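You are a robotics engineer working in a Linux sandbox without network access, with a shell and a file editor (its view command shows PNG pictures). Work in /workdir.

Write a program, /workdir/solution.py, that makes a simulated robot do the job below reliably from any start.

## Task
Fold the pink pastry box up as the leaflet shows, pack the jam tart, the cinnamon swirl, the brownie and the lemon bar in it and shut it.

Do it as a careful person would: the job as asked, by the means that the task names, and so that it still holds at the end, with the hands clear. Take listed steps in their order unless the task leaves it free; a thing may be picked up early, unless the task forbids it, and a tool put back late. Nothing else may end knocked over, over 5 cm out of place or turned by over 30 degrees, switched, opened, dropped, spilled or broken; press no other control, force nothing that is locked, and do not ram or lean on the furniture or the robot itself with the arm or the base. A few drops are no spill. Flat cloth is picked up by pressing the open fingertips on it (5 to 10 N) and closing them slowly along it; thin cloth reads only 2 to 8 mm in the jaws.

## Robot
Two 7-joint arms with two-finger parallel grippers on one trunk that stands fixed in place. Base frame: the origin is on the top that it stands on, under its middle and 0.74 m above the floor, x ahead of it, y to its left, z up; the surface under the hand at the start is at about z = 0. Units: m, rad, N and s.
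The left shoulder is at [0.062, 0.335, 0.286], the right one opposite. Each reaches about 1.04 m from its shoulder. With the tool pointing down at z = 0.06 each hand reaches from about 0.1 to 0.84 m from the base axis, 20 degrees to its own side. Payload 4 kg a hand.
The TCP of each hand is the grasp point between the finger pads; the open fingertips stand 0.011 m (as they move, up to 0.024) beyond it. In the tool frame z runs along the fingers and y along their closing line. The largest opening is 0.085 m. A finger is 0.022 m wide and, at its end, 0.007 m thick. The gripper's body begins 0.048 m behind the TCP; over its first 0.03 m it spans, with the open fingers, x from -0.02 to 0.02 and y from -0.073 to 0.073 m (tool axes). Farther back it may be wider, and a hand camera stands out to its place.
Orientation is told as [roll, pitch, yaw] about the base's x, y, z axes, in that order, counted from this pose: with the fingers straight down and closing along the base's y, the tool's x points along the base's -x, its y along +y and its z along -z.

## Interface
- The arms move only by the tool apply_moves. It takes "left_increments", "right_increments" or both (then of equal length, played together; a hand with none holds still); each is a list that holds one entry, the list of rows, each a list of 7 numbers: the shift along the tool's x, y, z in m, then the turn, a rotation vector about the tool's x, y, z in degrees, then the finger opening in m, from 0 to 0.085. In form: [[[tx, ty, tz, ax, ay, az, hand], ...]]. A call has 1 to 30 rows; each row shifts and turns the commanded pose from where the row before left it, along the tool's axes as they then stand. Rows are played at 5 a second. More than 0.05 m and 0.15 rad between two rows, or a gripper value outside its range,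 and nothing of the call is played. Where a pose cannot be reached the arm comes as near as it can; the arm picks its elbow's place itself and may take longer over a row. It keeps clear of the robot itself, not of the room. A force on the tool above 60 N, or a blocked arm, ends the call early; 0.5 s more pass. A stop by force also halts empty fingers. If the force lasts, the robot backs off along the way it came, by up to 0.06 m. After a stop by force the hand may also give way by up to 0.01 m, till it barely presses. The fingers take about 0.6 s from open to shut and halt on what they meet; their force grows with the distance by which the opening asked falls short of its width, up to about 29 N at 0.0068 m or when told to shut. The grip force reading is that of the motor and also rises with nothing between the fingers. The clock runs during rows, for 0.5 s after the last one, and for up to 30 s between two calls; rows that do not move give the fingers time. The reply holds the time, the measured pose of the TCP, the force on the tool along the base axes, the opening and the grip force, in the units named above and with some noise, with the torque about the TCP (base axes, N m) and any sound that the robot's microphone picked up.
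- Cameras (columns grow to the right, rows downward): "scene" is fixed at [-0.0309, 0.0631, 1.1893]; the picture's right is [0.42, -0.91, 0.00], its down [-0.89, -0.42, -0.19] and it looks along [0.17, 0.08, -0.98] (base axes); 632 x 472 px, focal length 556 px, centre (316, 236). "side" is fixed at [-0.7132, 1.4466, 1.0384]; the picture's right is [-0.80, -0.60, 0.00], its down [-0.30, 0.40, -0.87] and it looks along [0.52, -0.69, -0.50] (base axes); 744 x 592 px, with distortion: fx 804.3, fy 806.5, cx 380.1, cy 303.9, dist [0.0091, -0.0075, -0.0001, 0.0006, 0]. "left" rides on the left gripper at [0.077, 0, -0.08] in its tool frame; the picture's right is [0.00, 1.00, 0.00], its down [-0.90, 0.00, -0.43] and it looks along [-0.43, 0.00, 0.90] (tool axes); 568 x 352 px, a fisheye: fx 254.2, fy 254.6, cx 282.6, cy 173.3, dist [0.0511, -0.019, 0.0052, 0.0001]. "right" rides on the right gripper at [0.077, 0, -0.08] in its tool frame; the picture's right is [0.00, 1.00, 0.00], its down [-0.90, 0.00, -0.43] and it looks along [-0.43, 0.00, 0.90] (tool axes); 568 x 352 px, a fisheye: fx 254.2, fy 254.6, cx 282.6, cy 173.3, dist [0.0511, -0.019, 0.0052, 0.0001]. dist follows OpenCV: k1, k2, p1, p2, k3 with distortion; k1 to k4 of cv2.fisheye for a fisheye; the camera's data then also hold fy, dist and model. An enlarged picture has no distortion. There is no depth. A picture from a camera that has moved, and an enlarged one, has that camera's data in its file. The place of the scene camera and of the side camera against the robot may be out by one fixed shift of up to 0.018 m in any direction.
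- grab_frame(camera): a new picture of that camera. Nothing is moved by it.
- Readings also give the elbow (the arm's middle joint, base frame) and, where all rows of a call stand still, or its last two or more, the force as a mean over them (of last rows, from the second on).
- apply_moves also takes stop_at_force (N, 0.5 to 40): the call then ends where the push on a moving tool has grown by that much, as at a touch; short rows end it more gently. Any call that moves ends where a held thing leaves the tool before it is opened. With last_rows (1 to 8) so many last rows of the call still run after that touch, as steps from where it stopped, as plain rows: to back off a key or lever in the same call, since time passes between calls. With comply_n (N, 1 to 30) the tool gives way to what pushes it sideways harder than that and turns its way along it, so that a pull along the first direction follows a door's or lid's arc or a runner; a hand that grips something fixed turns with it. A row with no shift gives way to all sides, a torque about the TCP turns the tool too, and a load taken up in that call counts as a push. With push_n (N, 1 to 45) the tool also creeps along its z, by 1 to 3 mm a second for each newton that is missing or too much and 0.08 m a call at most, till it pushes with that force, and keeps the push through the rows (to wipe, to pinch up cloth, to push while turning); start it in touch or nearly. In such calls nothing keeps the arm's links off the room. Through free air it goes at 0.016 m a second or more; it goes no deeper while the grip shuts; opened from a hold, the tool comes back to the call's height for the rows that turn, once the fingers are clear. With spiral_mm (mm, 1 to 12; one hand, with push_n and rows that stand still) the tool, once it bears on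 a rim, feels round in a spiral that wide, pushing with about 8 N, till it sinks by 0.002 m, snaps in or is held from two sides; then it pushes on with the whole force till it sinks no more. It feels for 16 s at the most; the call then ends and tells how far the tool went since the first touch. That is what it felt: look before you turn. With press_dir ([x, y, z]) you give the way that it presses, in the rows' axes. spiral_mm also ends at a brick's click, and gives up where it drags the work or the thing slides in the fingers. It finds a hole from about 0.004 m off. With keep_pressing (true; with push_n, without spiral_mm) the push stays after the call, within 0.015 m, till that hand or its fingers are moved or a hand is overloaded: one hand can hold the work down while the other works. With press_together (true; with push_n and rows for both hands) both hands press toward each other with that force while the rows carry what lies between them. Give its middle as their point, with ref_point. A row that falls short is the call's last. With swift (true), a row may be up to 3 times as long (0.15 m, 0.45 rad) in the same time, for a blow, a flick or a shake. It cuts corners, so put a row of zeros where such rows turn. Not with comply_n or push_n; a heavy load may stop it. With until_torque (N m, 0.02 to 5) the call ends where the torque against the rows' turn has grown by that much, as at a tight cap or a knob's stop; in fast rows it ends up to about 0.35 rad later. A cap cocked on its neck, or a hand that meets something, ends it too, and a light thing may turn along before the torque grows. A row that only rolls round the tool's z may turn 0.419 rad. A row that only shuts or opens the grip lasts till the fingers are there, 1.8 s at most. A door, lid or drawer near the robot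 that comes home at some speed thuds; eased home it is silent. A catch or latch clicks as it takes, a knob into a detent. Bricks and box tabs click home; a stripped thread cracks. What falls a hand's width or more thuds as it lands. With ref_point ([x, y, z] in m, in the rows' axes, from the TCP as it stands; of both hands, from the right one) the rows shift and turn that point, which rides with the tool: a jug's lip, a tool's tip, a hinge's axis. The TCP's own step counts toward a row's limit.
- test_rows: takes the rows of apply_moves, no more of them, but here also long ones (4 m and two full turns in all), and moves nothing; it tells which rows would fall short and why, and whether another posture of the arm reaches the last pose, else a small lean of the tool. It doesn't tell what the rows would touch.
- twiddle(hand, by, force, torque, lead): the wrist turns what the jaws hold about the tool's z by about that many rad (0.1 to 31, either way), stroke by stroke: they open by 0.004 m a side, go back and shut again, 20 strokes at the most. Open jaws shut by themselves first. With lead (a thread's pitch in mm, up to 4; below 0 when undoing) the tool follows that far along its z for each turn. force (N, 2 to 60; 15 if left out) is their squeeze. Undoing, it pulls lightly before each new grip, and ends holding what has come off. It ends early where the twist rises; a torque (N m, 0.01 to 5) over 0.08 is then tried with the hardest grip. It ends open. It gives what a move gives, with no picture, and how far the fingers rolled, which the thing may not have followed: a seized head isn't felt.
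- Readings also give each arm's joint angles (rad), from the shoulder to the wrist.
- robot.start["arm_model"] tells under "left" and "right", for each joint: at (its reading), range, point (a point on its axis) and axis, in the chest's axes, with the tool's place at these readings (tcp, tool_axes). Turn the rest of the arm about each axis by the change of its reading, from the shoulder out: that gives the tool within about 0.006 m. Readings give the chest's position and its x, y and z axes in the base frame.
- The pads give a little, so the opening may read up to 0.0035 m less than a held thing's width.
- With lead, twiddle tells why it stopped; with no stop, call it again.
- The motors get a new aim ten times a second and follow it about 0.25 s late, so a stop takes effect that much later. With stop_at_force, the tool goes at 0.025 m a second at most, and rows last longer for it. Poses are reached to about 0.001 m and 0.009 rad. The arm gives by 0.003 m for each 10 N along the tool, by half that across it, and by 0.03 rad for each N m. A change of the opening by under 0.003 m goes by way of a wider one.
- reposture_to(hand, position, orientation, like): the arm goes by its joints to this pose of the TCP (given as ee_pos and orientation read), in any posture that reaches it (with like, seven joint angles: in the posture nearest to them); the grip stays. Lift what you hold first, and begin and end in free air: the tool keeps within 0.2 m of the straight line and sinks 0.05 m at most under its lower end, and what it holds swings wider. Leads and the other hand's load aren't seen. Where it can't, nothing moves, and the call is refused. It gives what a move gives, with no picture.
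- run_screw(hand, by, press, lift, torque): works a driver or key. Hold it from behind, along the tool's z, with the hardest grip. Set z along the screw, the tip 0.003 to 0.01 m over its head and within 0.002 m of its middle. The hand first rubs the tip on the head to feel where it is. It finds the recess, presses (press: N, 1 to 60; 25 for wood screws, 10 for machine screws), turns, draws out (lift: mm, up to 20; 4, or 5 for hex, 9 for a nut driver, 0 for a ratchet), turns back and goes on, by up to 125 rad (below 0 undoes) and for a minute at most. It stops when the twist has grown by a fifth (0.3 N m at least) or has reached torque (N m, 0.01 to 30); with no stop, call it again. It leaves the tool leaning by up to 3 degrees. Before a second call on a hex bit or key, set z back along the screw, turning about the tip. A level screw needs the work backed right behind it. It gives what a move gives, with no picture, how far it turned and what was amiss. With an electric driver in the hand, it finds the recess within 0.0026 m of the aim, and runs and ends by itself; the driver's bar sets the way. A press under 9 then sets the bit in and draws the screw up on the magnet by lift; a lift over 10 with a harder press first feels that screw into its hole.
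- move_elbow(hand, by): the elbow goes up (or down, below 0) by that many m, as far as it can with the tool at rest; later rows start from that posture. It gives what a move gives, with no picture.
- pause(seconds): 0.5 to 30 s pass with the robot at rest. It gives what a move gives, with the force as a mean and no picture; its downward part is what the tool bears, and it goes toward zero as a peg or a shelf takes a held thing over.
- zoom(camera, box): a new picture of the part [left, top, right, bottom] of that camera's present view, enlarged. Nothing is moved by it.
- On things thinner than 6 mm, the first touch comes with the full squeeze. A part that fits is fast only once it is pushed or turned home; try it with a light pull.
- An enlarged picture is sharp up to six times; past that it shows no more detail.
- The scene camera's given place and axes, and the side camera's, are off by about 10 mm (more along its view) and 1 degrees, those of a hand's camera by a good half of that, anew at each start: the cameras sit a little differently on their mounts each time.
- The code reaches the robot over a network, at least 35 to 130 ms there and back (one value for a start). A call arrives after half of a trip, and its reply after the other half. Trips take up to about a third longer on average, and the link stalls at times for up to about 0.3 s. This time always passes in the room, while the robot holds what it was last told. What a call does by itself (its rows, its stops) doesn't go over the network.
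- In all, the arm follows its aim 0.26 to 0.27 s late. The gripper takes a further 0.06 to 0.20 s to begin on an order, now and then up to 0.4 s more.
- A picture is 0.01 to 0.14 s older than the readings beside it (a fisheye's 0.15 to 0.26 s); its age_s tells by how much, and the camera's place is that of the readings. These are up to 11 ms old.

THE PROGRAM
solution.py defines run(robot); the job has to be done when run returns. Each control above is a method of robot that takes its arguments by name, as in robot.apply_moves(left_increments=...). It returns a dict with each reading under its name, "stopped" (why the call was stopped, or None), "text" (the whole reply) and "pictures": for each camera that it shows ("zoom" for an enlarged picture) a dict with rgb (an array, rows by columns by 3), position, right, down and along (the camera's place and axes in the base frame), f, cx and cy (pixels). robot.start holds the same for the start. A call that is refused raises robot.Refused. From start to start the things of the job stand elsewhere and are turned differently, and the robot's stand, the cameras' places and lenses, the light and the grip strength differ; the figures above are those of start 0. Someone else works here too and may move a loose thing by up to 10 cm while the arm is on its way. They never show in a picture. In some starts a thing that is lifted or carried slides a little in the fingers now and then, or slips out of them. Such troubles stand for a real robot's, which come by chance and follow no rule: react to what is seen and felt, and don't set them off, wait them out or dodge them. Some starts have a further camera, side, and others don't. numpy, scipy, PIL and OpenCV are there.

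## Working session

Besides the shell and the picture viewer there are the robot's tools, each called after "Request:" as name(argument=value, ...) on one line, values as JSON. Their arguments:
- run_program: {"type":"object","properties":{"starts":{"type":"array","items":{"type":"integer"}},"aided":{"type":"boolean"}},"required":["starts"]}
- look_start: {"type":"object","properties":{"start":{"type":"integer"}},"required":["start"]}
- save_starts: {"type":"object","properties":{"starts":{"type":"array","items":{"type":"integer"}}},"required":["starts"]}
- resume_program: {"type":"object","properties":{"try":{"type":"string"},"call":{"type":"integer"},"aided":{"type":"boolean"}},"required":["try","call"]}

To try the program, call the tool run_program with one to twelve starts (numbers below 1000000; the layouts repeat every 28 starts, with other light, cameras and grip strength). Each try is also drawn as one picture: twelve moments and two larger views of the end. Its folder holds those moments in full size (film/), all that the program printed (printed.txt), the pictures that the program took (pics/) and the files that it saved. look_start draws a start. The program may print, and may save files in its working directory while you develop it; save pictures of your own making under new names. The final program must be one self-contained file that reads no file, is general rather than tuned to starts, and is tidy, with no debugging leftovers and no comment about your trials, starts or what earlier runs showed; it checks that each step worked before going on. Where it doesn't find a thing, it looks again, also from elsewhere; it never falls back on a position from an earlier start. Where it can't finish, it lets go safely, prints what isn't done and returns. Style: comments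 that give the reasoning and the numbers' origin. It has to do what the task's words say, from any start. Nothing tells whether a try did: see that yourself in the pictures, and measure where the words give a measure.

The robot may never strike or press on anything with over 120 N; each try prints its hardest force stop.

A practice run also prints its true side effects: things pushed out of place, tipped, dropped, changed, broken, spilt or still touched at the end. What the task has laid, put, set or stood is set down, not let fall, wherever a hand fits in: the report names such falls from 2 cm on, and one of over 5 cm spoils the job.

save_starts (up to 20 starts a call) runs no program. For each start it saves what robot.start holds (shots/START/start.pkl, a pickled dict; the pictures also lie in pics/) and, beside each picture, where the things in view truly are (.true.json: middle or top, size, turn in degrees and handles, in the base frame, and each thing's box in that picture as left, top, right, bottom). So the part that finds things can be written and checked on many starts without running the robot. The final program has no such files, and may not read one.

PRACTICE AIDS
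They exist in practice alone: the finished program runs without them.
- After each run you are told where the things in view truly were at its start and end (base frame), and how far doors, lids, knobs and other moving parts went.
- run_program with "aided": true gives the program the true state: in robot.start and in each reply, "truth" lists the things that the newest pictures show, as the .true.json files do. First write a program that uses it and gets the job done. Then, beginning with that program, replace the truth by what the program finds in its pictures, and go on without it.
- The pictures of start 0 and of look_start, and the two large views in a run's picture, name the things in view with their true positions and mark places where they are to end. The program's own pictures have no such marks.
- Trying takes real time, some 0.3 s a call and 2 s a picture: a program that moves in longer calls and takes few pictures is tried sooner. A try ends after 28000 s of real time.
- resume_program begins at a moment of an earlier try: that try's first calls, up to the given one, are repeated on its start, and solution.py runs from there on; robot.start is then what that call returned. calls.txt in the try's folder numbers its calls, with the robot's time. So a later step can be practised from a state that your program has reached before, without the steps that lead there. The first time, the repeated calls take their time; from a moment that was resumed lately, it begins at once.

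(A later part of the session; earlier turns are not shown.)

```bash
cd /workdir; cat src/e_plan.py
```

```text
# ---------------------------------------------------------------------------- planning

HOVER = 150.0   # TCP height from which a hand clears the box's walls and its camera sees the box
HIGH = 380.0    # TCP height from which a hand clears the leaflet
CAMERA_SETBACK = 77.0

# An option is one way to do something, in the box frame: an arm and its poses; the runs of poses,
# each with a cost, that the other arm may keep step with; the fold angles that the card passes through;
# a cost of its own; and whatever its maker needs to recognise it.
Option = collections.namedtuple("Option", "arm poses holds angles cost tag")


def strain(slack, comfort):
    """A cost that is 0 with comfort to spare, grows as the slack is used up, then is infinite."""
    cost = np.where(slack < 0, np.inf, 200 * np.maximum(0, 1 - slack / comfort) ** 2)
    return cost.sum(-1)


def cheapest_ways(free, steps, start, weigh=lambda cells, _: np.ones(len(cells)), ring=False):
    """Dijkstra's search over the free cells of a grid, which are numbered in their order. steps
    has the cost of a step along each axis, and weigh a factor for it between given cells; with
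    ring, the last axis joins up. Returns each cell's cost from start, and its predecessor."""
    number = np.where(free, free.cumsum().reshape(free.shape) - 1, -1)
    number = np.pad(number, [(0, 1)] * (free.ndim - 1) + [(0, 0 if ring else 1)], constant_values=-1)
    edges = []
    for move in itertools.product((-1, 0, 1), repeat=free.ndim):
        if move > (0,) * free.ndim and np.count_nonzero(move) <= 2:
            beside = np.roll(number, move, range(free.ndim))
            ends = [cells[(number >= 0) & (beside >= 0)] for cells in (number, beside)]
            edges.append((*ends, weigh(*ends) * length(np.multiply(move, steps))))
    sources, targets, costs = (np.concatenate(column) for column in zip(*edges))
    graph = coo_matrix((costs, (sources, targets)), (free.sum(),) * 2).tocsr()
    return dijkstra(graph, directed=False, indices=start, return_predecessors=True)


def way_to(cell, before):
    way = [cell]
    while before[way[0]] >= 0:
        way.insert(0, before[way[0]])
    return way


def wall_grip(u, v, face):
    # At this height the pads hold the wall's upper 30 mm, and the tips stay above the pastries.
    return np.array([u, v, 47, face, 0, 30.0])


class Planner:
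    """Finds routes for the hands, and places and routes for the box."""

    COMFORT = np.array([70, 35, 35])   # of reach, roll and gap, as in Arm.slack
    TRIP = 100                         # the cost of moving the box at all

    def __init__(self, room, box, arms):
        self.room, self.box, self.arms = room, box, arms
        self.failed = []

    def other(self, arm):
        return self.arms[1 - self.arms.index(arm)]

    def hand_route(self, arm, goal):
        """Poses that lead to goal clear of the room and the other arm, or None. The way is sought
        on a grid of place, height and roll, never lower than its ends, and then pulled straight.
        Near its ends it may be as tight as they are."""
        start, goal, still = arm.pose, arm.wound([goal])[0], self.other(arm).present_balls()

        def slack(poses):
            apart = gap_between(arm.balls(poses), still) - 25
            return np.concatenate([arm.slack(poses, self.room) - [10, 0, 10], apart[..., None]], -1)

        tight = np.minimum(slack(np.array([start, goal])) - 4, 0)

        def clear(a, b):
            poses = np.linspace(a, b, 3 + int(length((b - a)[:4]) / 15))
            near = ramp(length(poses[:, None, :4] - [start[:4], goal[:4]]), 200, 60)
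            return (slack(poses) >= (near[..., None] * tight).min(1)).all()

        route = [start, goal]
        if not clear(start, goal):
            low = min(start[Z], goal[Z], HIGH)
            axes = (np.arange(120, 541, 35), np.arange(-680, 681, 40), (low, (low + HIGH) / 2, HIGH),
                    np.arange(30, 331, 25), [0], [goal[GRIP]])
            nodes = np.stack(np.meshgrid(*axes, indexing="ij"), -1)[..., 0, 0, :].astype(float)
            nodes[..., YAW] += bearing(nodes[..., :3] - arm.shoulder)
            free = np.array([(slack(part) > 8).all(-1) for part in nodes])
            nodes = nodes[free]
            ends = [next((i for i in length(nodes[:, :4] - end[:4]).argsort()[:60] if clear(end, nodes[i])), None)
                    for end in (start, goal)]
            if None in ends:
                return None
            cost, before = cheapest_ways(free, (1, 1, 2, 1), ends[0])
            if np.isinf(cost[ends[1]]):
                return None
            rest, route = [*nodes[way_to(ends[1], before)], goal], [start]
            while rest:
                skip = next((k for k in range(len(rest) - 1, 0, -1) if clear(route[-1], rest[k])), 0)
                route.append(rest[skip])
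                rest = rest[skip + 1:]
        # No stretch may turn by half a turn, or the hand would take it the other way.
        return np.vstack([np.linspace(a, b, 2 + int(abs(b - a)[YAW] / 150))[1:] for a, b in zip(route, route[1:])])

    def viewpoint(self, spot, target, height, used):
        """An arm and a pose that bring a camera above spot, with target in the picture. The
        camera sees little of what lies behind it. It is placed and turned unlike the poses in used."""
        offsets = np.arange(-150, 151, 30)
        x, y, yaw = (axis.ravel() for axis in np.meshgrid(offsets, offsets, np.arange(0, 360, 20)))
        camera = spot[:2] + np.c_[x, y]
        behind = ((camera - target[:2]) * heading(yaw)).sum(1)
        cost = 2 * np.hypot(x, y) + 4 * np.maximum(behind, 0)
        for pose in used:
            cost += 300 * (abs(wrap(yaw - pose[YAW])) < 60)
            cost += 300 * (length(camera - pose[:2] + CAMERA_SETBACK * heading(pose[YAW])) < 55)
        choices = []
        for arm in [arm for arm in self.arms if arm.sighted]:
            poses = np.c_[camera + CAMERA_SETBACK * heading(yaw), 0 * x + height, yaw, 0 * x, 0 * x + arm.pose[GRIP]]
            poses = arm.wound(poses[:, None])[:, 0]
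            total = cost + strain(arm.slack(poses, self.room), self.COMFORT) + length((poses - arm.pose)[:, :4]) / 4
            total += 60 * (gap_between(arm.balls(poses), self.other(arm).present_balls()) < 25)
            choices.append((total.min(), arm, poses[total.argmin()]))
        cost, arm, pose = min(choices, key=lambda choice: choice[0], default=(np.inf, None, None))
        if np.isinf(cost):
            raise Trouble("no camera can be brought there")
        return arm, pose

    def grips(self):
        """The ways to take hold of the box by a wall that stands."""
        walls = [(sign * 81.5, 0, 90) for sign, name in ((1, "right side"), (-1, "left side"))
                 if self.box.angle(name) > 60]
        if self.box.angle("inner wall") > 80:
            walls.append((0, -64.5, 0))
        return [(arm, wall_grip(u, v, face + turn)) for arm in self.arms for u, v, face in walls for turn in (0, 180)]

    def hover_height(self):
        return max(HOVER, border_points(self.box.place, self.box.angles)[:, 2].max() + 60)

    def from_above(self, pose):
        return np.array([pose, changed(pose, Z, self.hover_height())])

    def slack(self, arm, poses, places):
        """An arm's least slack over a run of poses of the box frame, for each place of the box."""
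        return arm.slack(arm.wound(in_base(poses, places[:, None])), self.room).min(1)

    def clearance(self, places, angles, under_robot=True):
        """For each place and each kind of obstacle, how near the card comes to it."""
        outline = border_points((0, 0, 0), angles)[SPARSE & (CUT | (OWNER == INDEX["base"]))]
        raised = outline[:, 2] > (4 if under_robot else -np.inf)
        parts = [[(gap[:, raised] if kind in Room.ROBOT else gap).min(-1, initial=np.inf)
                  for kind, gap in self.room.gaps(placed(outline, part[:, None]))]
                 for part in np.array_split(places, len(places) // 300 + 1)]
        return np.hstack(parts).T

    def box_routes(self, spacing, margin):
        """The places, on a grid of that spacing, that the box can be slid to, the cost of getting
        there, and each one's predecessor. A flat blank cannot be gripped, and so not turned. A box
        that starts within the margin of something may move, but only so that it is never deeper in."""
        here, angles, grips = self.box.place, self.box.angles, self.grips()
        steps = spacing * np.array([1, 1, 0.5])
        axes = [np.arange(np.ceil((low - at) / step), (high - at) / step)
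                for low, high, at, step in zip((60, -520), (540, 520), here, steps)]
        axes = [np.union1d(axis, [0]) for axis in axes] + [np.arange(360 / steps[2] if grips else 1)]
        cells = np.stack(np.meshgrid(*axes, indexing="ij"), -1)
        places, start = here + cells * steps, (cells == 0).all(-1)
        margins = np.minimum(margin, self.clearance(here[None], angles) - 3)
        free = (self.clearance(places.reshape(-1, 3), angles) >= margins).all(1).reshape(start.shape)
        if grips:
            slacks = [self.slack(arm, self.from_above(grip), places[free]) for arm, grip in grips]
            free[free] = (np.min(slacks, -1) > 10).any(0)
        free |= start
        places = places[free]

        def weigh(first, second):
            # A step sweeps the lid's end by up to 3.5 spacings, so the places between count too.
            # A turning card that clips a corner by 5 mm drags it along for 50, so room is worth a detour.
            step = places[second] - places[first]
            step[:, 2] = wrap(step[:, 2])
            gaps = np.min([self.clearance(places[first] + share * step, angles) for share in (0.3, 0.7)], 0)
            return np.where((gaps >= margins).all(1), 1 + (np.maximum(30 - gaps.min(1), 0) / 10) ** 2, np.inf)

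        cost, before = cheapest_ways(free, steps * (0.1, 0.1, 0.25), start[free].argmax(), weigh, ring=bool(grips))
        return places, np.where(cost > 0, cost + self.TRIP, np.inf), before

    def best_at(self, options, places, trip, spare):
        """The cheapest way, among options and places: cost, option, run of holds, place's number."""
        for place in self.failed:
            trip = trip + 300 * ((length((places - place)[:, :2]) < 50) & (abs(wrap(places[:, 2] - place[2])) < 25))
        best = (np.inf,)
        for option in options:
            cost, other = trip + option.cost, self.other(option.arm)
            live = np.flatnonzero(cost < best[0])
            # The places are tried in batches, cheapest first, as long as one may still win.
            for batch in np.array_split(live[cost[live].argsort()], len(live) // 400 + 1):
                batch = batch[cost[batch] < best[0]]
                cost[batch] += strain(self.slack(option.arm, option.poses, places[batch]) - spare, self.COMFORT)
                cost[batch] += np.where(self.clearance(places[batch], option.angles).min(1) < 2 + spare, np.inf, 0)
                for extra, hold in option.holds:
                    batch = batch[cost[batch] < best[0]]
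                    total = cost[batch] + extra
                    if hold is not None:
                        total += strain(self.slack(other, np.unique(hold, axis=0), places[batch]) - spare, self.COMFORT)
                        # The fold has seen to the gap between the hands; here the links count.
                        live = total < best[0]
                        a, b = (arm.balls(in_base(poses, places[batch[live], None]))
                                for arm, poses in ((option.arm, option.poses), (other, hold)))
                        apart = np.minimum(gap_between(a, b, LINKS), gap_between(b, a, LINKS)).min(1, keepdims=True)
                        total[live] += strain(apart - spare, 55)
                    if total.min(initial=np.inf) < best[0]:
                        best = (total.min(), option, hold, batch[total.argmin()])
        return best

    def choose(self, options):
        """The best option, its run of holds, and the box's route: one place if it can stay."""
        here = self.box.place[None]
        stay = self.best_at(options, here, np.zeros(1), 0)
        if stay[0] < self.TRIP:
            return *stay[1:3], here
        # The fine grid is slow to search, and is needed only for a narrow passage. At a pinch the
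        # card may graze something, which it is too light and limp to harm.
        for spacing, margin in ((20, 10), (10, 2), (10, -8)):
            places, trip, before = self.box_routes(spacing, margin)
            trip += 2 * np.maximum(25 - self.clearance(places, self.box.angles, under_robot=False), 0).sum(1)
            # A new place must be roomier than the present one need be, for the box never lands just so.
            move = self.best_at(options, places, np.where(trip < stay[0], trip, np.inf), 6)
            if np.isfinite(min(stay[0], move[0])):
                break
        else:
            raise Trouble("there is no place on the table where the arms can do it")
        if stay[0] <= move[0]:
            return *stay[1:3], here
        route = places[way_to(move[3], before)]
        route[:, 2] = route[0, 2] + np.append(0, np.cumsum(wrap(np.diff(route[:, 2]))))
        return *move[1:3], route

    def leg(self, route):
        """The grip that takes the box farthest along a route: arm, poses of the hand, places."""
        def reach(grip):
            arm, pose = grip
            runs = arm.wound(in_base(self.from_above(pose)[:, None], route))
            slack = arm.slack(runs, self.room).min(0)
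            count = np.append((slack > 0).all(-1), False).argmin()
            return count, -strain(slack[:count], self.COMFORT).max(initial=0)

        arm, pose = max(self.grips(), key=reach)
        count = reach((arm, pose))[0]
        if count < 2:
            raise Trouble("no hand can take the box along its route")
        return arm, pose, route[:count]

    def stroke(self, route):
        """An arm and two poses that drag the flat blank along the start of a route. The finger
        pulls in line with the blank's middle, so as not to turn it."""
        here = route[0]
        shift = (route[min(len(route) - 1, 6)] - here)[:2]
        middle, across = border_points(here, self.box.angles)[CUT, :2].mean(0), heading(bearing(shift) + 90)
        options = []
        for arm, u, v, face in itertools.product(self.arms, (-50, 0, 50), range(-40, 221, 20), range(0, 360, 60)):
            pose = in_base(fingertip((u, v, CARD), face), here)
            # The finger slips on the card for about a fifth of its way.
            poses = arm.wound([pose, pose + np.append(1.2 * shift, np.zeros(4))])
            offline = abs((pose[:2] - middle) @ across)
            options.append((strain(arm.slack(poses, self.room).min(0), self.COMFORT) + offline + abs(u) / 5, arm, poses))
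        cost, arm, poses = min(options, key=lambda option: option[0])
        if np.isinf(cost):
            raise Trouble("no hand reaches the blank")
        return arm, poses

    def off_slate(self, points):
        """How far the nearest of the points is outside the slate's outline; below 0 inside."""
        return (abs(local(points[..., :2], self.room.slate)) - SLATE[2]).max(-1).min(-1)

    def shove(self, origin):
        """An arm and the poses that push the slate off the blank. Shut fingers stand on the card
        beside it and open, one toward its middle. It has to stay within 50 mm of origin."""
        slate, card = self.room.slate, border_points(self.box.place, self.box.angles)
        fingers, shifts, options = along_outline(rectangle(22, 18), 3)[0], np.arange(2, 41), []
        for contact in placed(np.vstack([SLATE, along_outline(SLATE, 15)[0]]), slate):
            aim = bearing(slate[:2] - contact)
            way, spots = heading(aim), contact - np.outer(shifts, heading(aim))
            clear = self.off_slate(spots[:, None] + turned(fingers, aim + 90)) > 4
            freed = self.off_slate(card[:, :2] - shifts[:, None, None] * way) > 7
            spot, shift = spots[clear.argmax()], shifts[freed.argmax()]
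            behind = np.c_[local(spot - np.outer([5, 25, 45], way), self.box.place), np.zeros(3)]
            on_card = np.any([piece.covers(behind, -1) for piece in PIECES], 0).all()
            if on_card and freed.any() and length(slate[:2] + shift * way - origin[:2]) < 42:
                for arm, face in itertools.product(self.arms, (aim - 90, aim + 90)):
                    grips = np.linspace(0, min(85, 2 * (shift + 5)), 7)
                    poses = arm.wound([fingertip((*spot, CARD), face, grip=grip) for grip in grips])
                    slack = arm.slack(poses, self.room, over_slate=True).min(0)
                    options.append((strain(slack, self.COMFORT) + 10 * shift + length(spot - contact), arm, poses))
        cost, arm, poses = min(options, key=lambda option: option[0], default=(np.inf, None, None))
        if np.isinf(cost):
            raise Trouble("there is no way to push the slate off the blank")
        return arm, poses


class Surroundings:
    """The heights of everything round a pastry, which tell how it lies and how to take it."""

    SPARE = 16   # the fingers come down this much wider than the pastry, which is seen to 3 mm

    def __init__(self, pastry, others, planner):
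        self.pastry, self.planner = pastry, planner
        grid, box = Map(pastry.place[:2] - 100, pastry.place[:2] + 100, 2.5), planner.box
        card = 0
        for piece, spin, shift in zip(PIECES, *panel_frames(box.place, box.angles)):
            corners, normal = piece.corners @ spin.T + shift, spin[:, 2]
            top = corners[:, 2].max()
            if abs(normal[2]) > 0.7:
                top = corners[0, 2] - (grid.xy - corners[0, :2]) @ normal[:2] / normal[2]
            card = np.maximum(card, (top + CARD / 2) * grid.drawn([corners]))
        heights = np.maximum(card, SLATE_TOP * grid.drawn([placed(SLATE, planner.room.slate)]))
        for other in others:
            heights = np.maximum(heights, (other.foot + PASTRY_HEIGHT) * grid.drawn([placed(other.outline, other.place)]))
        depth = grid.distances(grid.drawn([placed(pastry.outline, pastry.place)]) > 0)
        # It lies flat if its middle is borne and nothing under it is higher, give or take the
        # 8 mm to which the slate's place is known.
        middle = heights[depth < -10].min()
        self.flat = heights[depth < 8].max() < middle + 1 and not card[depth < 0].any()
        self.foot = middle if self.flat else heights[depth < 0].mean()
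        self.posts = np.dstack([grid.xy, heights])[heights > self.foot + 9]

    def crowding(self, takes):
        """A cost for coming close to something, as the hand stands open round the pastry."""
        balls = hand_balls(takes + np.eye(6)[GRIP] * self.SPARE)[:, :, None]
        above = np.maximum(balls[..., 2] - self.posts[:, 2], 0)
        gaps = np.hypot(length(balls[..., :2] - self.posts[:, :2]), above) - RADII[HAND, None]
        return 30 * np.maximum(4 - gaps.min((1, 2), initial=np.inf), 0)

    def grasps(self, any_way=False):
        """The best grasp for each arm and lean: cost, arm and pose. A hand must lean to reach what
        lies close to the robot. To fit into the box, it leans by 14 degrees at most and its jaws
        close across the pastry's width."""
        pastry = self.pastry
        turns = np.arange(0, 360, 20 if pastry.round else 90 if any_way else 180)
        # The fingers' ends stop at half the pastry's height, and in any case above the slate's.
        spot = (*pastry.place[:2], max(self.foot + PASTRY_HEIGHT / 2, SLATE_TOP + 3))
        for lean in range(-42, 43, 7) if any_way else range(-14, 15, 7):
            takes = np.array([fingertip(spot, pastry.place[2] + turn, lean, pastry.size[0 if turn % 180 else -1])
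                              for turn in turns])
            crowding = self.crowding(takes)
            for arm in self.planner.arms:
                slack = arm.slack(arm.wound(takes[:, None]), self.planner.room, over_slate=True)[:, 0]
                costs = strain(slack, Planner.COMFORT) + crowding + 3 * abs(lean) + 150 * (not arm.sighted)
                for pose in [pose for hand, pose in pastry.missed if hand is arm]:
                    costs += 200 * (abs(wrap(takes[:, YAW] - pose[YAW])) < 30) * (abs(lean - pose[LEAN]) < 10)
                if np.isfinite(costs.min()):
                    yield costs.min(), arm, takes[costs.argmin()]

    def into_slot(self):
        """The options for packing the pastry. The hand keeps its lean throughout."""
        slot = self.pastry.slot
        for cost, arm, take in self.grasps():
            for turn in ((0, 180) if take[LEAN] == 0 else (0,) if take[LEAN] > 0 else (180,)):
                put = fingertip((*slot[:2], CARD + PASTRY_HEIGHT / 2), slot[2] + turn, *take[LEAN:])
                yield Option(arm, self.planner.from_above(put), [(0, None)], self.planner.box.angles, cost, take)

    def into_the_open(self):
        """An arm and two poses that take the pastry to the nearest stretch of bare table."""
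        room, box = self.planner.room, self.planner.box
        cost, arm, take = min(self.grasps(any_way=True), key=lambda grasp: grasp[0], default=(np.inf, None, None))
        if np.isinf(cost):
            raise Trouble(f"no hand can get at the {self.pastry.name}")
        spots = Room.GRID.xy[::4, ::4].reshape(-1, 2)
        puts = fingertip((0, 0, PASTRY_HEIGHT / 2), *take[YAW:]) + np.c_[spots, np.zeros((len(spots), 4))]
        # No point inside the box or its lid is more than 67 mm from their borders.
        gaps = [gap for _, gap in room.gaps(np.c_[spots, np.zeros(len(spots))])]
        gaps = np.min(gaps + [length(spots[:, None] - border_points(box.place, box.angles)[::3, :2]).min(1) - 15], 0)
        costs = strain(arm.slack(arm.wound(puts[:, None])[:, 0], room), Planner.COMFORT) + length(spots - take[:2])
        costs += strain(gaps[:, None] - 55, 45)
        if np.isinf(costs.min()):
            raise Trouble("there is no room on the table")
        return arm, take, puts[costs.argmin()]
```

```bash
cd /workdir; cat src/f_folds.py
```

```text
# ---------------------------------------------------------------------------- the folds

def peak_for(rest):
    """Card springs back: bent to an angle for some seconds, it rests at 0.65 of it less 8.5."""
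    return (rest + 8.5) / 0.65


def holds_at(*spots):
    """Ways to stand a fingertip on one of the spots of the card."""
    return [fingertip((*spot, CARD + FINGER_HALF_WIDTH * abs(heading(lean)[1])), face, lean)[None]
            for spot in spots for lean in (0, 12, -12, 22, -22) for face in range(0, 360, 45)]


class Fold:
    """A job for two hands, told in the box frame. The holder's fingertip pins the box as one of
    holds has it, in line with the worker's push, or the blank would spin. Each of paths is one
    way for the worker. result has the angles to expect; the first is checked against least,
    by a camera above the spot vantage, from where the panel stands out against the table."""

    HOLD_FORCE = 15   # with friction of 0.4 to 0.5 on both faces, this bears the worker's 5 N twice over
    REHEARSED = 30    # so many poses of the path are tested beforehand, with the holder in place

    def __init__(self, holds, paths, result, least, vantage):
        self.holds, self.paths, self.result, self.least, self.vantage = holds, paths, result, least, vantage
        self.panel = next(iter(result))
        # Pressing the lid to the table rears the tray up, by the back wall's angle.
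        self.pins_lid = holds[0][0, Y] > PANELS["lid"][1][0][1]

    def options(self, job):
        """Both hands hover, the holder sinks, the worker sinks, works and rises, the holder rises.
        Holds are left out in which the hand would touch the worker or a wall that stands."""
        angles, height = job.box.angles, job.hover_height()
        walls = border_points((0, 0, 0), changed(angles, [INDEX["back wall"], INDEX["lid"]], 0))
        walls = walls[walls[:, 2] > 20]
        angles[INDEX[self.panel]] = max(angles[INDEX[self.panel]], 25)
        angles[INDEX["base"]] = self.pins_lid * angles[INDEX["back wall"]]
        for path in self.paths:
            first, last = changed(path[[0, -1]], Z, height)
            work, holds = np.array([first, first, *path, last, last]), []
            few = np.r_[0, 1, np.linspace(2, len(path) + 1, 9).round().astype(int), -2, -1]
            for hold in self.holds:
                run = hold[np.minimum(np.arange(-2, len(work) - 2).clip(0), len(hold) - 1)]
                run[[0, -1], Z] = height
                balls = hand_balls(run)
                to_walls = (length(balls[1, :, None] - walls) - RADII[HAND, None]).min(initial=np.inf)
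                gap = min(gap_between(balls, hand_balls(work)).min(), to_walls if len(hold) == 1 else np.inf)
                if gap > 0:
                    holds.append((5 * max(0, 10 - gap) + 8 * max(0, abs(hold[0, LEAN]) - 12), run[few]))
            for arm in job.arms:
                yield Option(arm, work[few], holds, angles, 0, (self, path))

    def outcomes(self, box):
        """What may come of a try, in steps from the result back to how the box is now."""
        return [{name: angle + share * (box.angle(name) - angle) for name, angle in self.result.items()}
                for share in np.linspace(0, 1, 6)]

    def done(self, job):
        return job.box.angle(self.panel) >= self.least

    def try_harder(self, box):
        """Called when the fold has fallen short of least."""


class PushUp(Fold):
    """Lift a flat panel's edge by friction, then push the panel up and over with the shut fingers."""

    GUARD = 14   # a crease takes 5 N at the most

    def __init__(self, holds, hinge, out, radius, result, least, dwell=8):
        self.hinge, self.out, self.radius, self.dwell = np.array(hinge, float), out, radius, dwell
        # From within, a panel that is half up has the outline of a flat one; so that is seen from without.
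        half_up = len(result) == 1 and max(result.values()) < 55
        super().__init__(holds, [], result, least, self.hinge + (30 if half_up else -70) * heading(out))
        self.plan(peak_for(result[self.panel]))

    def at(self, away, height):
        return front_edge((*(self.hinge + away * heading(self.out)), height), self.out + 180)

    def plan(self, peak):
        self.peak, r = min(peak, 165), self.radius
        arc = [self.at(*(0.74 * r * heading(a) + (0, CARD / 2) + CARD / 2 * heading(a - 90)))
               for a in np.linspace(50, self.peak, 9)]
        # A level push would jam on an edge that is lifted so little, so the finger rises with it.
        ramp_up = [self.at(a * r, b * r) for a, b in ((0.97, 0.06), (0.83, 0.28), (0.66, 0.45))]
        self.set_strokes([self.at(r + 7, 3), *ramp_up, *arc], [*arc[-2:2:-1], self.at(r + 7, 0.7 * r)])

    def set_strokes(self, *strokes):
        """The worker's path, in runs of poses; it dwells between them, for the crease to set."""
        path = np.vstack(strokes)
        self.paths, self.dwells = [path, flipped(path)], np.cumsum([len(stroke) for stroke in strokes[:-1]])

    def try_harder(self, box):
        if box.angle(self.panel) > 0.7 * self.least:
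            self.plan(self.peak + (self.result[self.panel] - box.angle(self.panel)) / 0.65)

    def lying(self, box):
        # From 20 degrees on, the finger's path meets the edge well above the finger's end.
        return box.angle(self.panel) < 20

    def lift_edge(self, job, worker, start):
        """Stand beside the edge, press on it with 5 N and take it along an arc to 55 degrees,
        from where it springs back to about 25."""
        out = np.append(heading(self.out + job.box.place[2]), 0)
        worker.touch_down(0)
        edge = job.in_base(self.at(self.radius, 0))
        for _ in range(3):
            beyond = (worker.pose - edge)[:3] @ out
            if not worker.feel(-out * (beyond + 9), 5):
                raise Trouble(f"the edge of the {self.panel} is not where it was seen")
            if (worker.pose - edge)[:3] @ out < 3:
                break
        worker.play([worker.pose] * 3, push=-5 * out)
        for first, last in ((0, 15), (15, 35), (35, 55)):
            # Rows of 1.6 mm let the push keep up. The first push is level, lest it lift off.
            job.swing(worker, out, self.radius, first, last, -5, 1.6, (first + last) / 2 if first else 0)
        job.move(worker, [changed(start, Z, start[Z] + 0.8 * self.radius)], step=15, settle=True)

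    def perform(self, job, holder, worker, path):
        job.descend(worker, path[0])
        if self.lying(job.box):
            self.lift_edge(job, worker, path[0])
            job.move(worker, path[:1], step=15)
        *strokes, retreat = np.split(path, self.dwells)
        for stroke in strokes:
            job.move(worker, stroke, step=8, guard=self.GUARD)
            job.link.wait(self.dwell)
        job.move(worker, retreat, step=15)


class RaiseFront(PushUp):
    """The front wall is three panels in a row, which all bend as their far edge is pushed up.
    The two creases of its top are only 5 mm apart, and whichever gives first takes nearly all of
    a fold. That must be the outer one, or the inner wall ends up too high for its slots. So the
    first stroke ends with the finger's flat end on the wall's top, which bends that crease alone.
    The second stands the wall itself up, so that the inner wall will clear the ears."""

    GUARD = 30

    def __init__(self):
        super().__init__(holds_at((0, 55)), (0, -124), -90, 55,
                         {"front wall": 50, "wall top": 52, "inner wall": 8}, 40)

    def plan(self, peak):
        first = [(-186, 3), (-179, 3), (-172, 13), (-155, 31), (-135, 52), (-110, 66), (-85, 74), (-60, 78),
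                 (-45, 74), (-52, 68), (-58, 60), (-58, 53)]
        second = [(-55, 78), (-140, 78), (-140, 22), (-112, 22), (-88, 34), (-67, 38)]
        self.peak = peak
        self.set_strokes(*([front_edge((0, v, z), 90) for v, z in way] for way in (first, second, [(-135, 38)])))

    def lying(self, box):
        return box.angle("front wall") + box.angle("wall top") < 15


class RollFront(Fold):
    """With open fingers, stand the front wall up, take the inner wall over the ears and down, and
    squeeze it home. A hard squeeze would hold its two tabs up by friction; light ones, each with
    a stroke downward, work them into their slots. A push on the wall's top then clicks them in."""

    # v of the inner and of the outer finger, and the height of their ends. The way in depends on
    # how the front stands: just raised, sprung back from an earlier try, or upright but loose.
    RAISED = [(-135, -195, 65), (-92, -152, 76), (-56, -116, 77), (-42, -108, 68), (-38, -104, 54), (-34, -98, 44)]
    SPRUNG = [(-46, -116, 33), (-26, -94, 42), (-12, -80, 48), (-2, -69, 49), (-34, -69, 47)]
    OVER = [(-34, -70, 44), (-36, -69, 28), (-42, -69, 17)]
    SQUEEZE = [(-48, -68.5, 18), (-64, -68.5, 18), (-64, -68.5, 13), (-48, -68.5, 13)]

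    def __init__(self):
        result = {"front wall": 90, "wall top": 88, "inner wall": 91, "right side": 89.5, "left side": 89.5,
                  "right front ear": 90, "left front ear": 90}
        super().__init__(holds_at((0, 55)), [], result, 80, (0, -20))
        self.clicked = False

    @staticmethod
    def straddle(way, face):
        return np.array([fingertip((0, (inner + outer) / 2, z), face, grip=inner - outer) for inner, outer, z in way])

    def options(self, job):
        bent = job.box.angle("wall top") + job.box.angle("inner wall")
        way = (self.RAISED + self.OVER if bent < 80 else self.SPRUNG + self.OVER if bent < 160 else [])
        self.paths = [self.straddle(way + self.SQUEEZE, face) for face in (0, 180)]
        return super().options(job)

    def perform(self, job, holder, worker, path):
        clicks, face = job.link.clicks, path[0, YAW]
        squeeze, top = self.straddle(self.SQUEEZE, face), fingertip((0, -64.5, WALL + 12), face)
        job.descend(worker, path[0])
        for pose in path[1:-len(squeeze)]:
            job.move(worker, [pose], step=6, guard=25)
        for _ in range(3):
            for pose in [*squeeze] * 3:
                job.move(worker, [pose], step=2, settle=True)
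            job.move(worker, [changed(top, GRIP, squeeze[0, GRIP])], settle=True)
            worker.set_jaws(0)
            worker.feel(-14 * UP, 3)
            worker.press(15)
            self.clicked = job.link.clicks > clicks
            if self.clicked:
                return
            if worker.tip()[2] < WALL - 2:
                break
            job.move(worker, [top, changed(top, GRIP, squeeze[0, GRIP])], settle=True)
            job.move(worker, squeeze[:1], step=5, guard=10)
        raise Trouble("the tabs have not clicked")

    def outcomes(self, box):
        sprung = ((89, 75, 105), (44, 30, 5), (48, 42, 28), (45, 52, 48), (50, 52, 65))
        return [self.result] + [{**dict.fromkeys(self.result, 85), **dict(zip(self.result, a))} for a in sprung]

    def done(self, job):
        if self.clicked:
            job.box.expect_angles(self.result, 0.7)   # locked, all of these are rigid
        return self.clicked


class FoldEar(Fold):
    """Sweep an ear round its upright crease. sign is +1 on the right, end +1 at the back. At the
    front the side is not locked yet and would give way to a high push, so there the hand turns
    with the ear, leans back and touches with its very tip, low down. At the back the fingers
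    reach in only so far that their joints pass over the ear, and may face any way."""

    def __init__(self, sign, end):
        self.sign, self.end = sign, end
        name = f"{'right' if sign > 0 else 'left'} {'back' if end > 0 else 'front'} ear"
        spots = [(-45, 50), (-25, 50)] if end < 0 else [(-45, 10), (-45, -12), (-22, -25)]
        # A back ear that stands out by 10 degrees jams the rising back wall, so those go past square.
        rest, least = (86, 74) if end < 0 else (93, 83)
        super().__init__(holds_at(*np.multiply(spots, (sign, 1))), [], {name: rest}, least, (35 * sign, 40 * end))
        # The sweep leaves the side leaning out by some 12 degrees, with the ear's tip raised into
        # the inner wall's way. Pushed upright once, it stays within 5 degrees.
        way = ((100, -95, 15), (108, -62, 30), (108, -45, 36), (81, -45, 36), (100, -45, 36))
        self.nudge = [front_edge((u * sign, v, z), -90 - 90 * sign, 12) for u, v, z in way]
        self.plan(peak_for(rest))

    def at(self, angle, face, outside=0):
        sense = self.sign * self.end
        along = 90 * self.end + sense * angle
        push = along + 90 * sense
        spot = (81 * self.sign, 64.5 * self.end) + 38 * heading(along) - (1 + outside) * heading(push)
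        if face is None:
            return front_edge((*spot, 12), push, 12)
        girth = abs(heading(push - face)) @ (FINGER_HALF_WIDTH, 13)   # the shut fingers are 22 by 26
        return fingertip((*(spot - girth * heading(push)), 26), face)

    def plan(self, peak):
        self.peak, self.paths = min(peak, 162), []
        for face in [None] if self.end < 0 else range(0, 180, 45):
            sweep = [self.at(angle, face) for angle in np.linspace(0, self.peak, 21)]
            path = np.array([self.at(0, face, 22), *sweep, *sweep[-2:6:-1], *(self.nudge if self.end < 0 else [])])
            self.paths += [path, flipped(path)]

    def try_harder(self, box):
        if box.angle(self.panel) > 0.7 * self.least:
            self.plan(self.peak + 8)

    def perform(self, job, holder, worker, path):
        job.descend(worker, path[0])
        job.move(worker, path[1:22], step=6, guard=16)
        job.link.wait(8)
        job.move(worker, path[22:], step=12)


class RaiseBack(Fold):
    """Take the raised flap between the fingers and swing lid and back wall up as one, pulling
    outward so that the crease between them stays straight. That crease must stay stiff until
    the end, or the lid folds instead of lifting the wall. The lid is then laid back, for its
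    wings are folded lying and the box is packed from above."""

    RADIUS = 181   # from the back crease to the flap's
    # The pull comes to lift the tray about its front edge. The holder stands half as far from
    # that edge, so its push outweighs the pull twice over.
    PULL, HOLD_FORCE = 4.5, 20

    def __init__(self, holds, top, end, flap):
        self.top, self.end, self.swung = top, end, False
        arc = [(67, 44) + self.RADIUS * heading(a) for a in (top / 3, 2 * top / 3, top, top / 2, end)]
        way = [(260, 24, 60), (256, 30, 40), (249, 42, 12), (248.5, 44, 0)] + [(v, z, 0) for v, z in arc]
        paths = [np.array([(0, v, z, face, 0, grip) for v, z, grip in way], float) for face in (0, 180)]
        # No part of the holder may be where the lid comes to stand.
        holds = [hold for hold in holds if (hand_balls(hold)[..., 1] + RADII[HAND]).max() < 58]
        super().__init__(holds, paths, {"back wall": 15, "flap": flap}, 0, (0, 130))

    def perform(self, job, holder, worker, path):
        job.descend(worker, path[0])
        job.move(worker, path[1:4], step=3)
        worker.set_jaws(0)
        if not 0.9 < worker.jaws() < 5:
            raise Trouble("the flap is not between the fingers")
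        out = np.append(heading(90 + job.box.place[2]), 0)
        for first in range(0, self.top, 15):
            job.swing(worker, out, self.RADIUS, first, first + 15, self.PULL, 8, first + 7.5)
        job.link.wait(6 if self.end else 3)
        self.swung = worker.jaws() > 0.9
        for first in range(self.top, self.end, -15):
            job.swing(worker, out, self.RADIUS, first, first - 15, self.PULL, 8, first - 7.5)
        worker.set_jaws(40)

    def done(self, job):
        return self.swung


class LiftLid(RaiseBack):
    """To shut the lid, a finger must get under its end. If a fallen pastry has pressed it to the
    table, the back wall is bent up once more, but only halfway, which spares the flap's fold."""

    PULL = 2.5   # the holder has to stand on the front wall now, where it bears less

    def __init__(self):
        super().__init__([np.array([Shut.at_front(-62, WALL + CARD)] * 2)], 45, 15, 62)

    def done(self, job):
        return job.box.angle("back wall") + 0.7 * job.box.angle("lid") > 9


class Shut(Fold):
    """The worker gets behind the lid and swings it up and over, while the holder stands on the
    front wall. The holder then bends the flap in past that wall, and the lid is pressed home.
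    The flap, sprung outward, keeps it shut by rubbing on the wall."""

    HOLD_FORCE, REHEARSED = 12, 9
    # Angles of back wall and lid, how far below the lid's end the finger is, and its lean.
    RISE = [(16, 4, 38, 15), (24, 6, 32, 15), (35, 8, 26, 15), (48, 10, 22, 15), (62, 10, 24, 15),
            (76, 10, 30, 15), (88, 10, 37, 14)]

    def __init__(self):
        rise = [(67, 0) + WALL * heading(wall) + 127 * heading(wall + lid) - below * heading(90 - lean)
                for wall, lid, below, lean in self.RISE]
        self.rise = [front_edge((0, 268, 12), -90, 12), front_edge((0, 244, 12), -90, 15)]
        self.rise += [front_edge((0, *spot), -90, way[3]) for spot, way in zip(rise, self.RISE)]
        path = np.array(self.rise + [self.on_lid(45, 90), self.on_lid(62, 50), self.on_lid(95, 60)])
        hold = np.array([self.at_front(-62, WALL + CARD)] * len(self.rise) + [self.at_front(-105, 66)])
        super().__init__([hold], [path], {"lid": 92, "back wall": 88, "flap": 87}, 85, (0, -40))

    @staticmethod
    def at_front(v, z):
        return front_edge((0, v, z), 90, 12)

    @staticmethod
    def on_lid(angle, radius):
        spot = (67, WALL + 1.5) + radius * heading(90 + angle) + CARD / 2 * heading(angle)
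        return front_edge((0, *spot), -90, 14)

    def perform(self, job, holder, worker, path):
        job.descend(worker, path[0])
        job.move(worker, path[1:2], step=5)
        job.move(worker, self.rise[2:], step=8, guard=16)
        job.move(worker, [self.on_lid(a, 90) for a in (15, 30, 38)], step=4, guard=16)
        job.move(holder, [self.at_front(-64, 62), self.at_front(-105, 66)], settle=True)
        job.move(worker, [self.on_lid(*spot) for spot in ((45, 90), (52, 85), (58, 70), (62, 50))], step=4)
        job.move(holder, [self.at_front(*spot) for spot in ((-85, 66), (-75, 62), (-65, 59), (-57, 58))], step=3)
        job.move(worker, [self.on_lid(a, 50) for a in range(66, 83, 4)], step=2)
        job.move(holder, [self.at_front(-75, 62), self.at_front(-105, 80)])
        job.move(worker, [self.on_lid(86, 60)], step=3)
        worker.play(worker.line([job.in_base(self.on_lid(95, 60))], 2), stop_at_force=8)
        job.link.wait(4)


def leaflet_steps():
    """The leaflet's steps 2 to 8, each a set of folds that may be done in any order."""
    def side(sign, name):
        result = {f"{name} side": 87, f"{name} front ear": -4, f"{name} back ear": -4}
        return PushUp(holds_at((-58 * sign, 0), (-42 * sign, 0)), (81 * sign, 0), 90 - 90 * sign, 54, result, 78)

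    def wing(sign, name):
        return PushUp(holds_at((-55 * sign, 190), (-42 * sign, 190)), (77.6 * sign, 200), 90 - 90 * sign, 45.4, {f"{name} wing": 90}, 83)

    hands = ((1, "right"), (-1, "left"))
    # The flap is first bent just enough to serve as a handle. Later it is left short of square,
    # since its spring is what holds the lid shut.
    handle = PushUp(holds_at((0, 160)), (0, 248), 90, 46, {"flap": 45}, 30, dwell=3)
    flap = PushUp(holds_at((0, 140)), (0, 248), 90, 46, {"flap": 68}, 61)
    return [("put up the sides", [side(*hand) for hand in hands]),
            ("fold in the front ears", [FoldEar(sign, -1) for sign, _ in hands]),
            ("raise the front wall", [RaiseFront()]),
            ("lock the inner wall", [RollFront()]),
            ("fold in the back ears", [FoldEar(sign, 1) for sign, _ in hands]),
            ("get hold of the lid", [handle]),
            ("raise the back wall", [RaiseBack(holds_at((0, 0), (-25, 0), (25, 0)), 90, 0, 38)]),
            ("fold the lid's wings", [wing(*hand) for hand in hands]),
            ("fold the lid's flap", [flap])]
```

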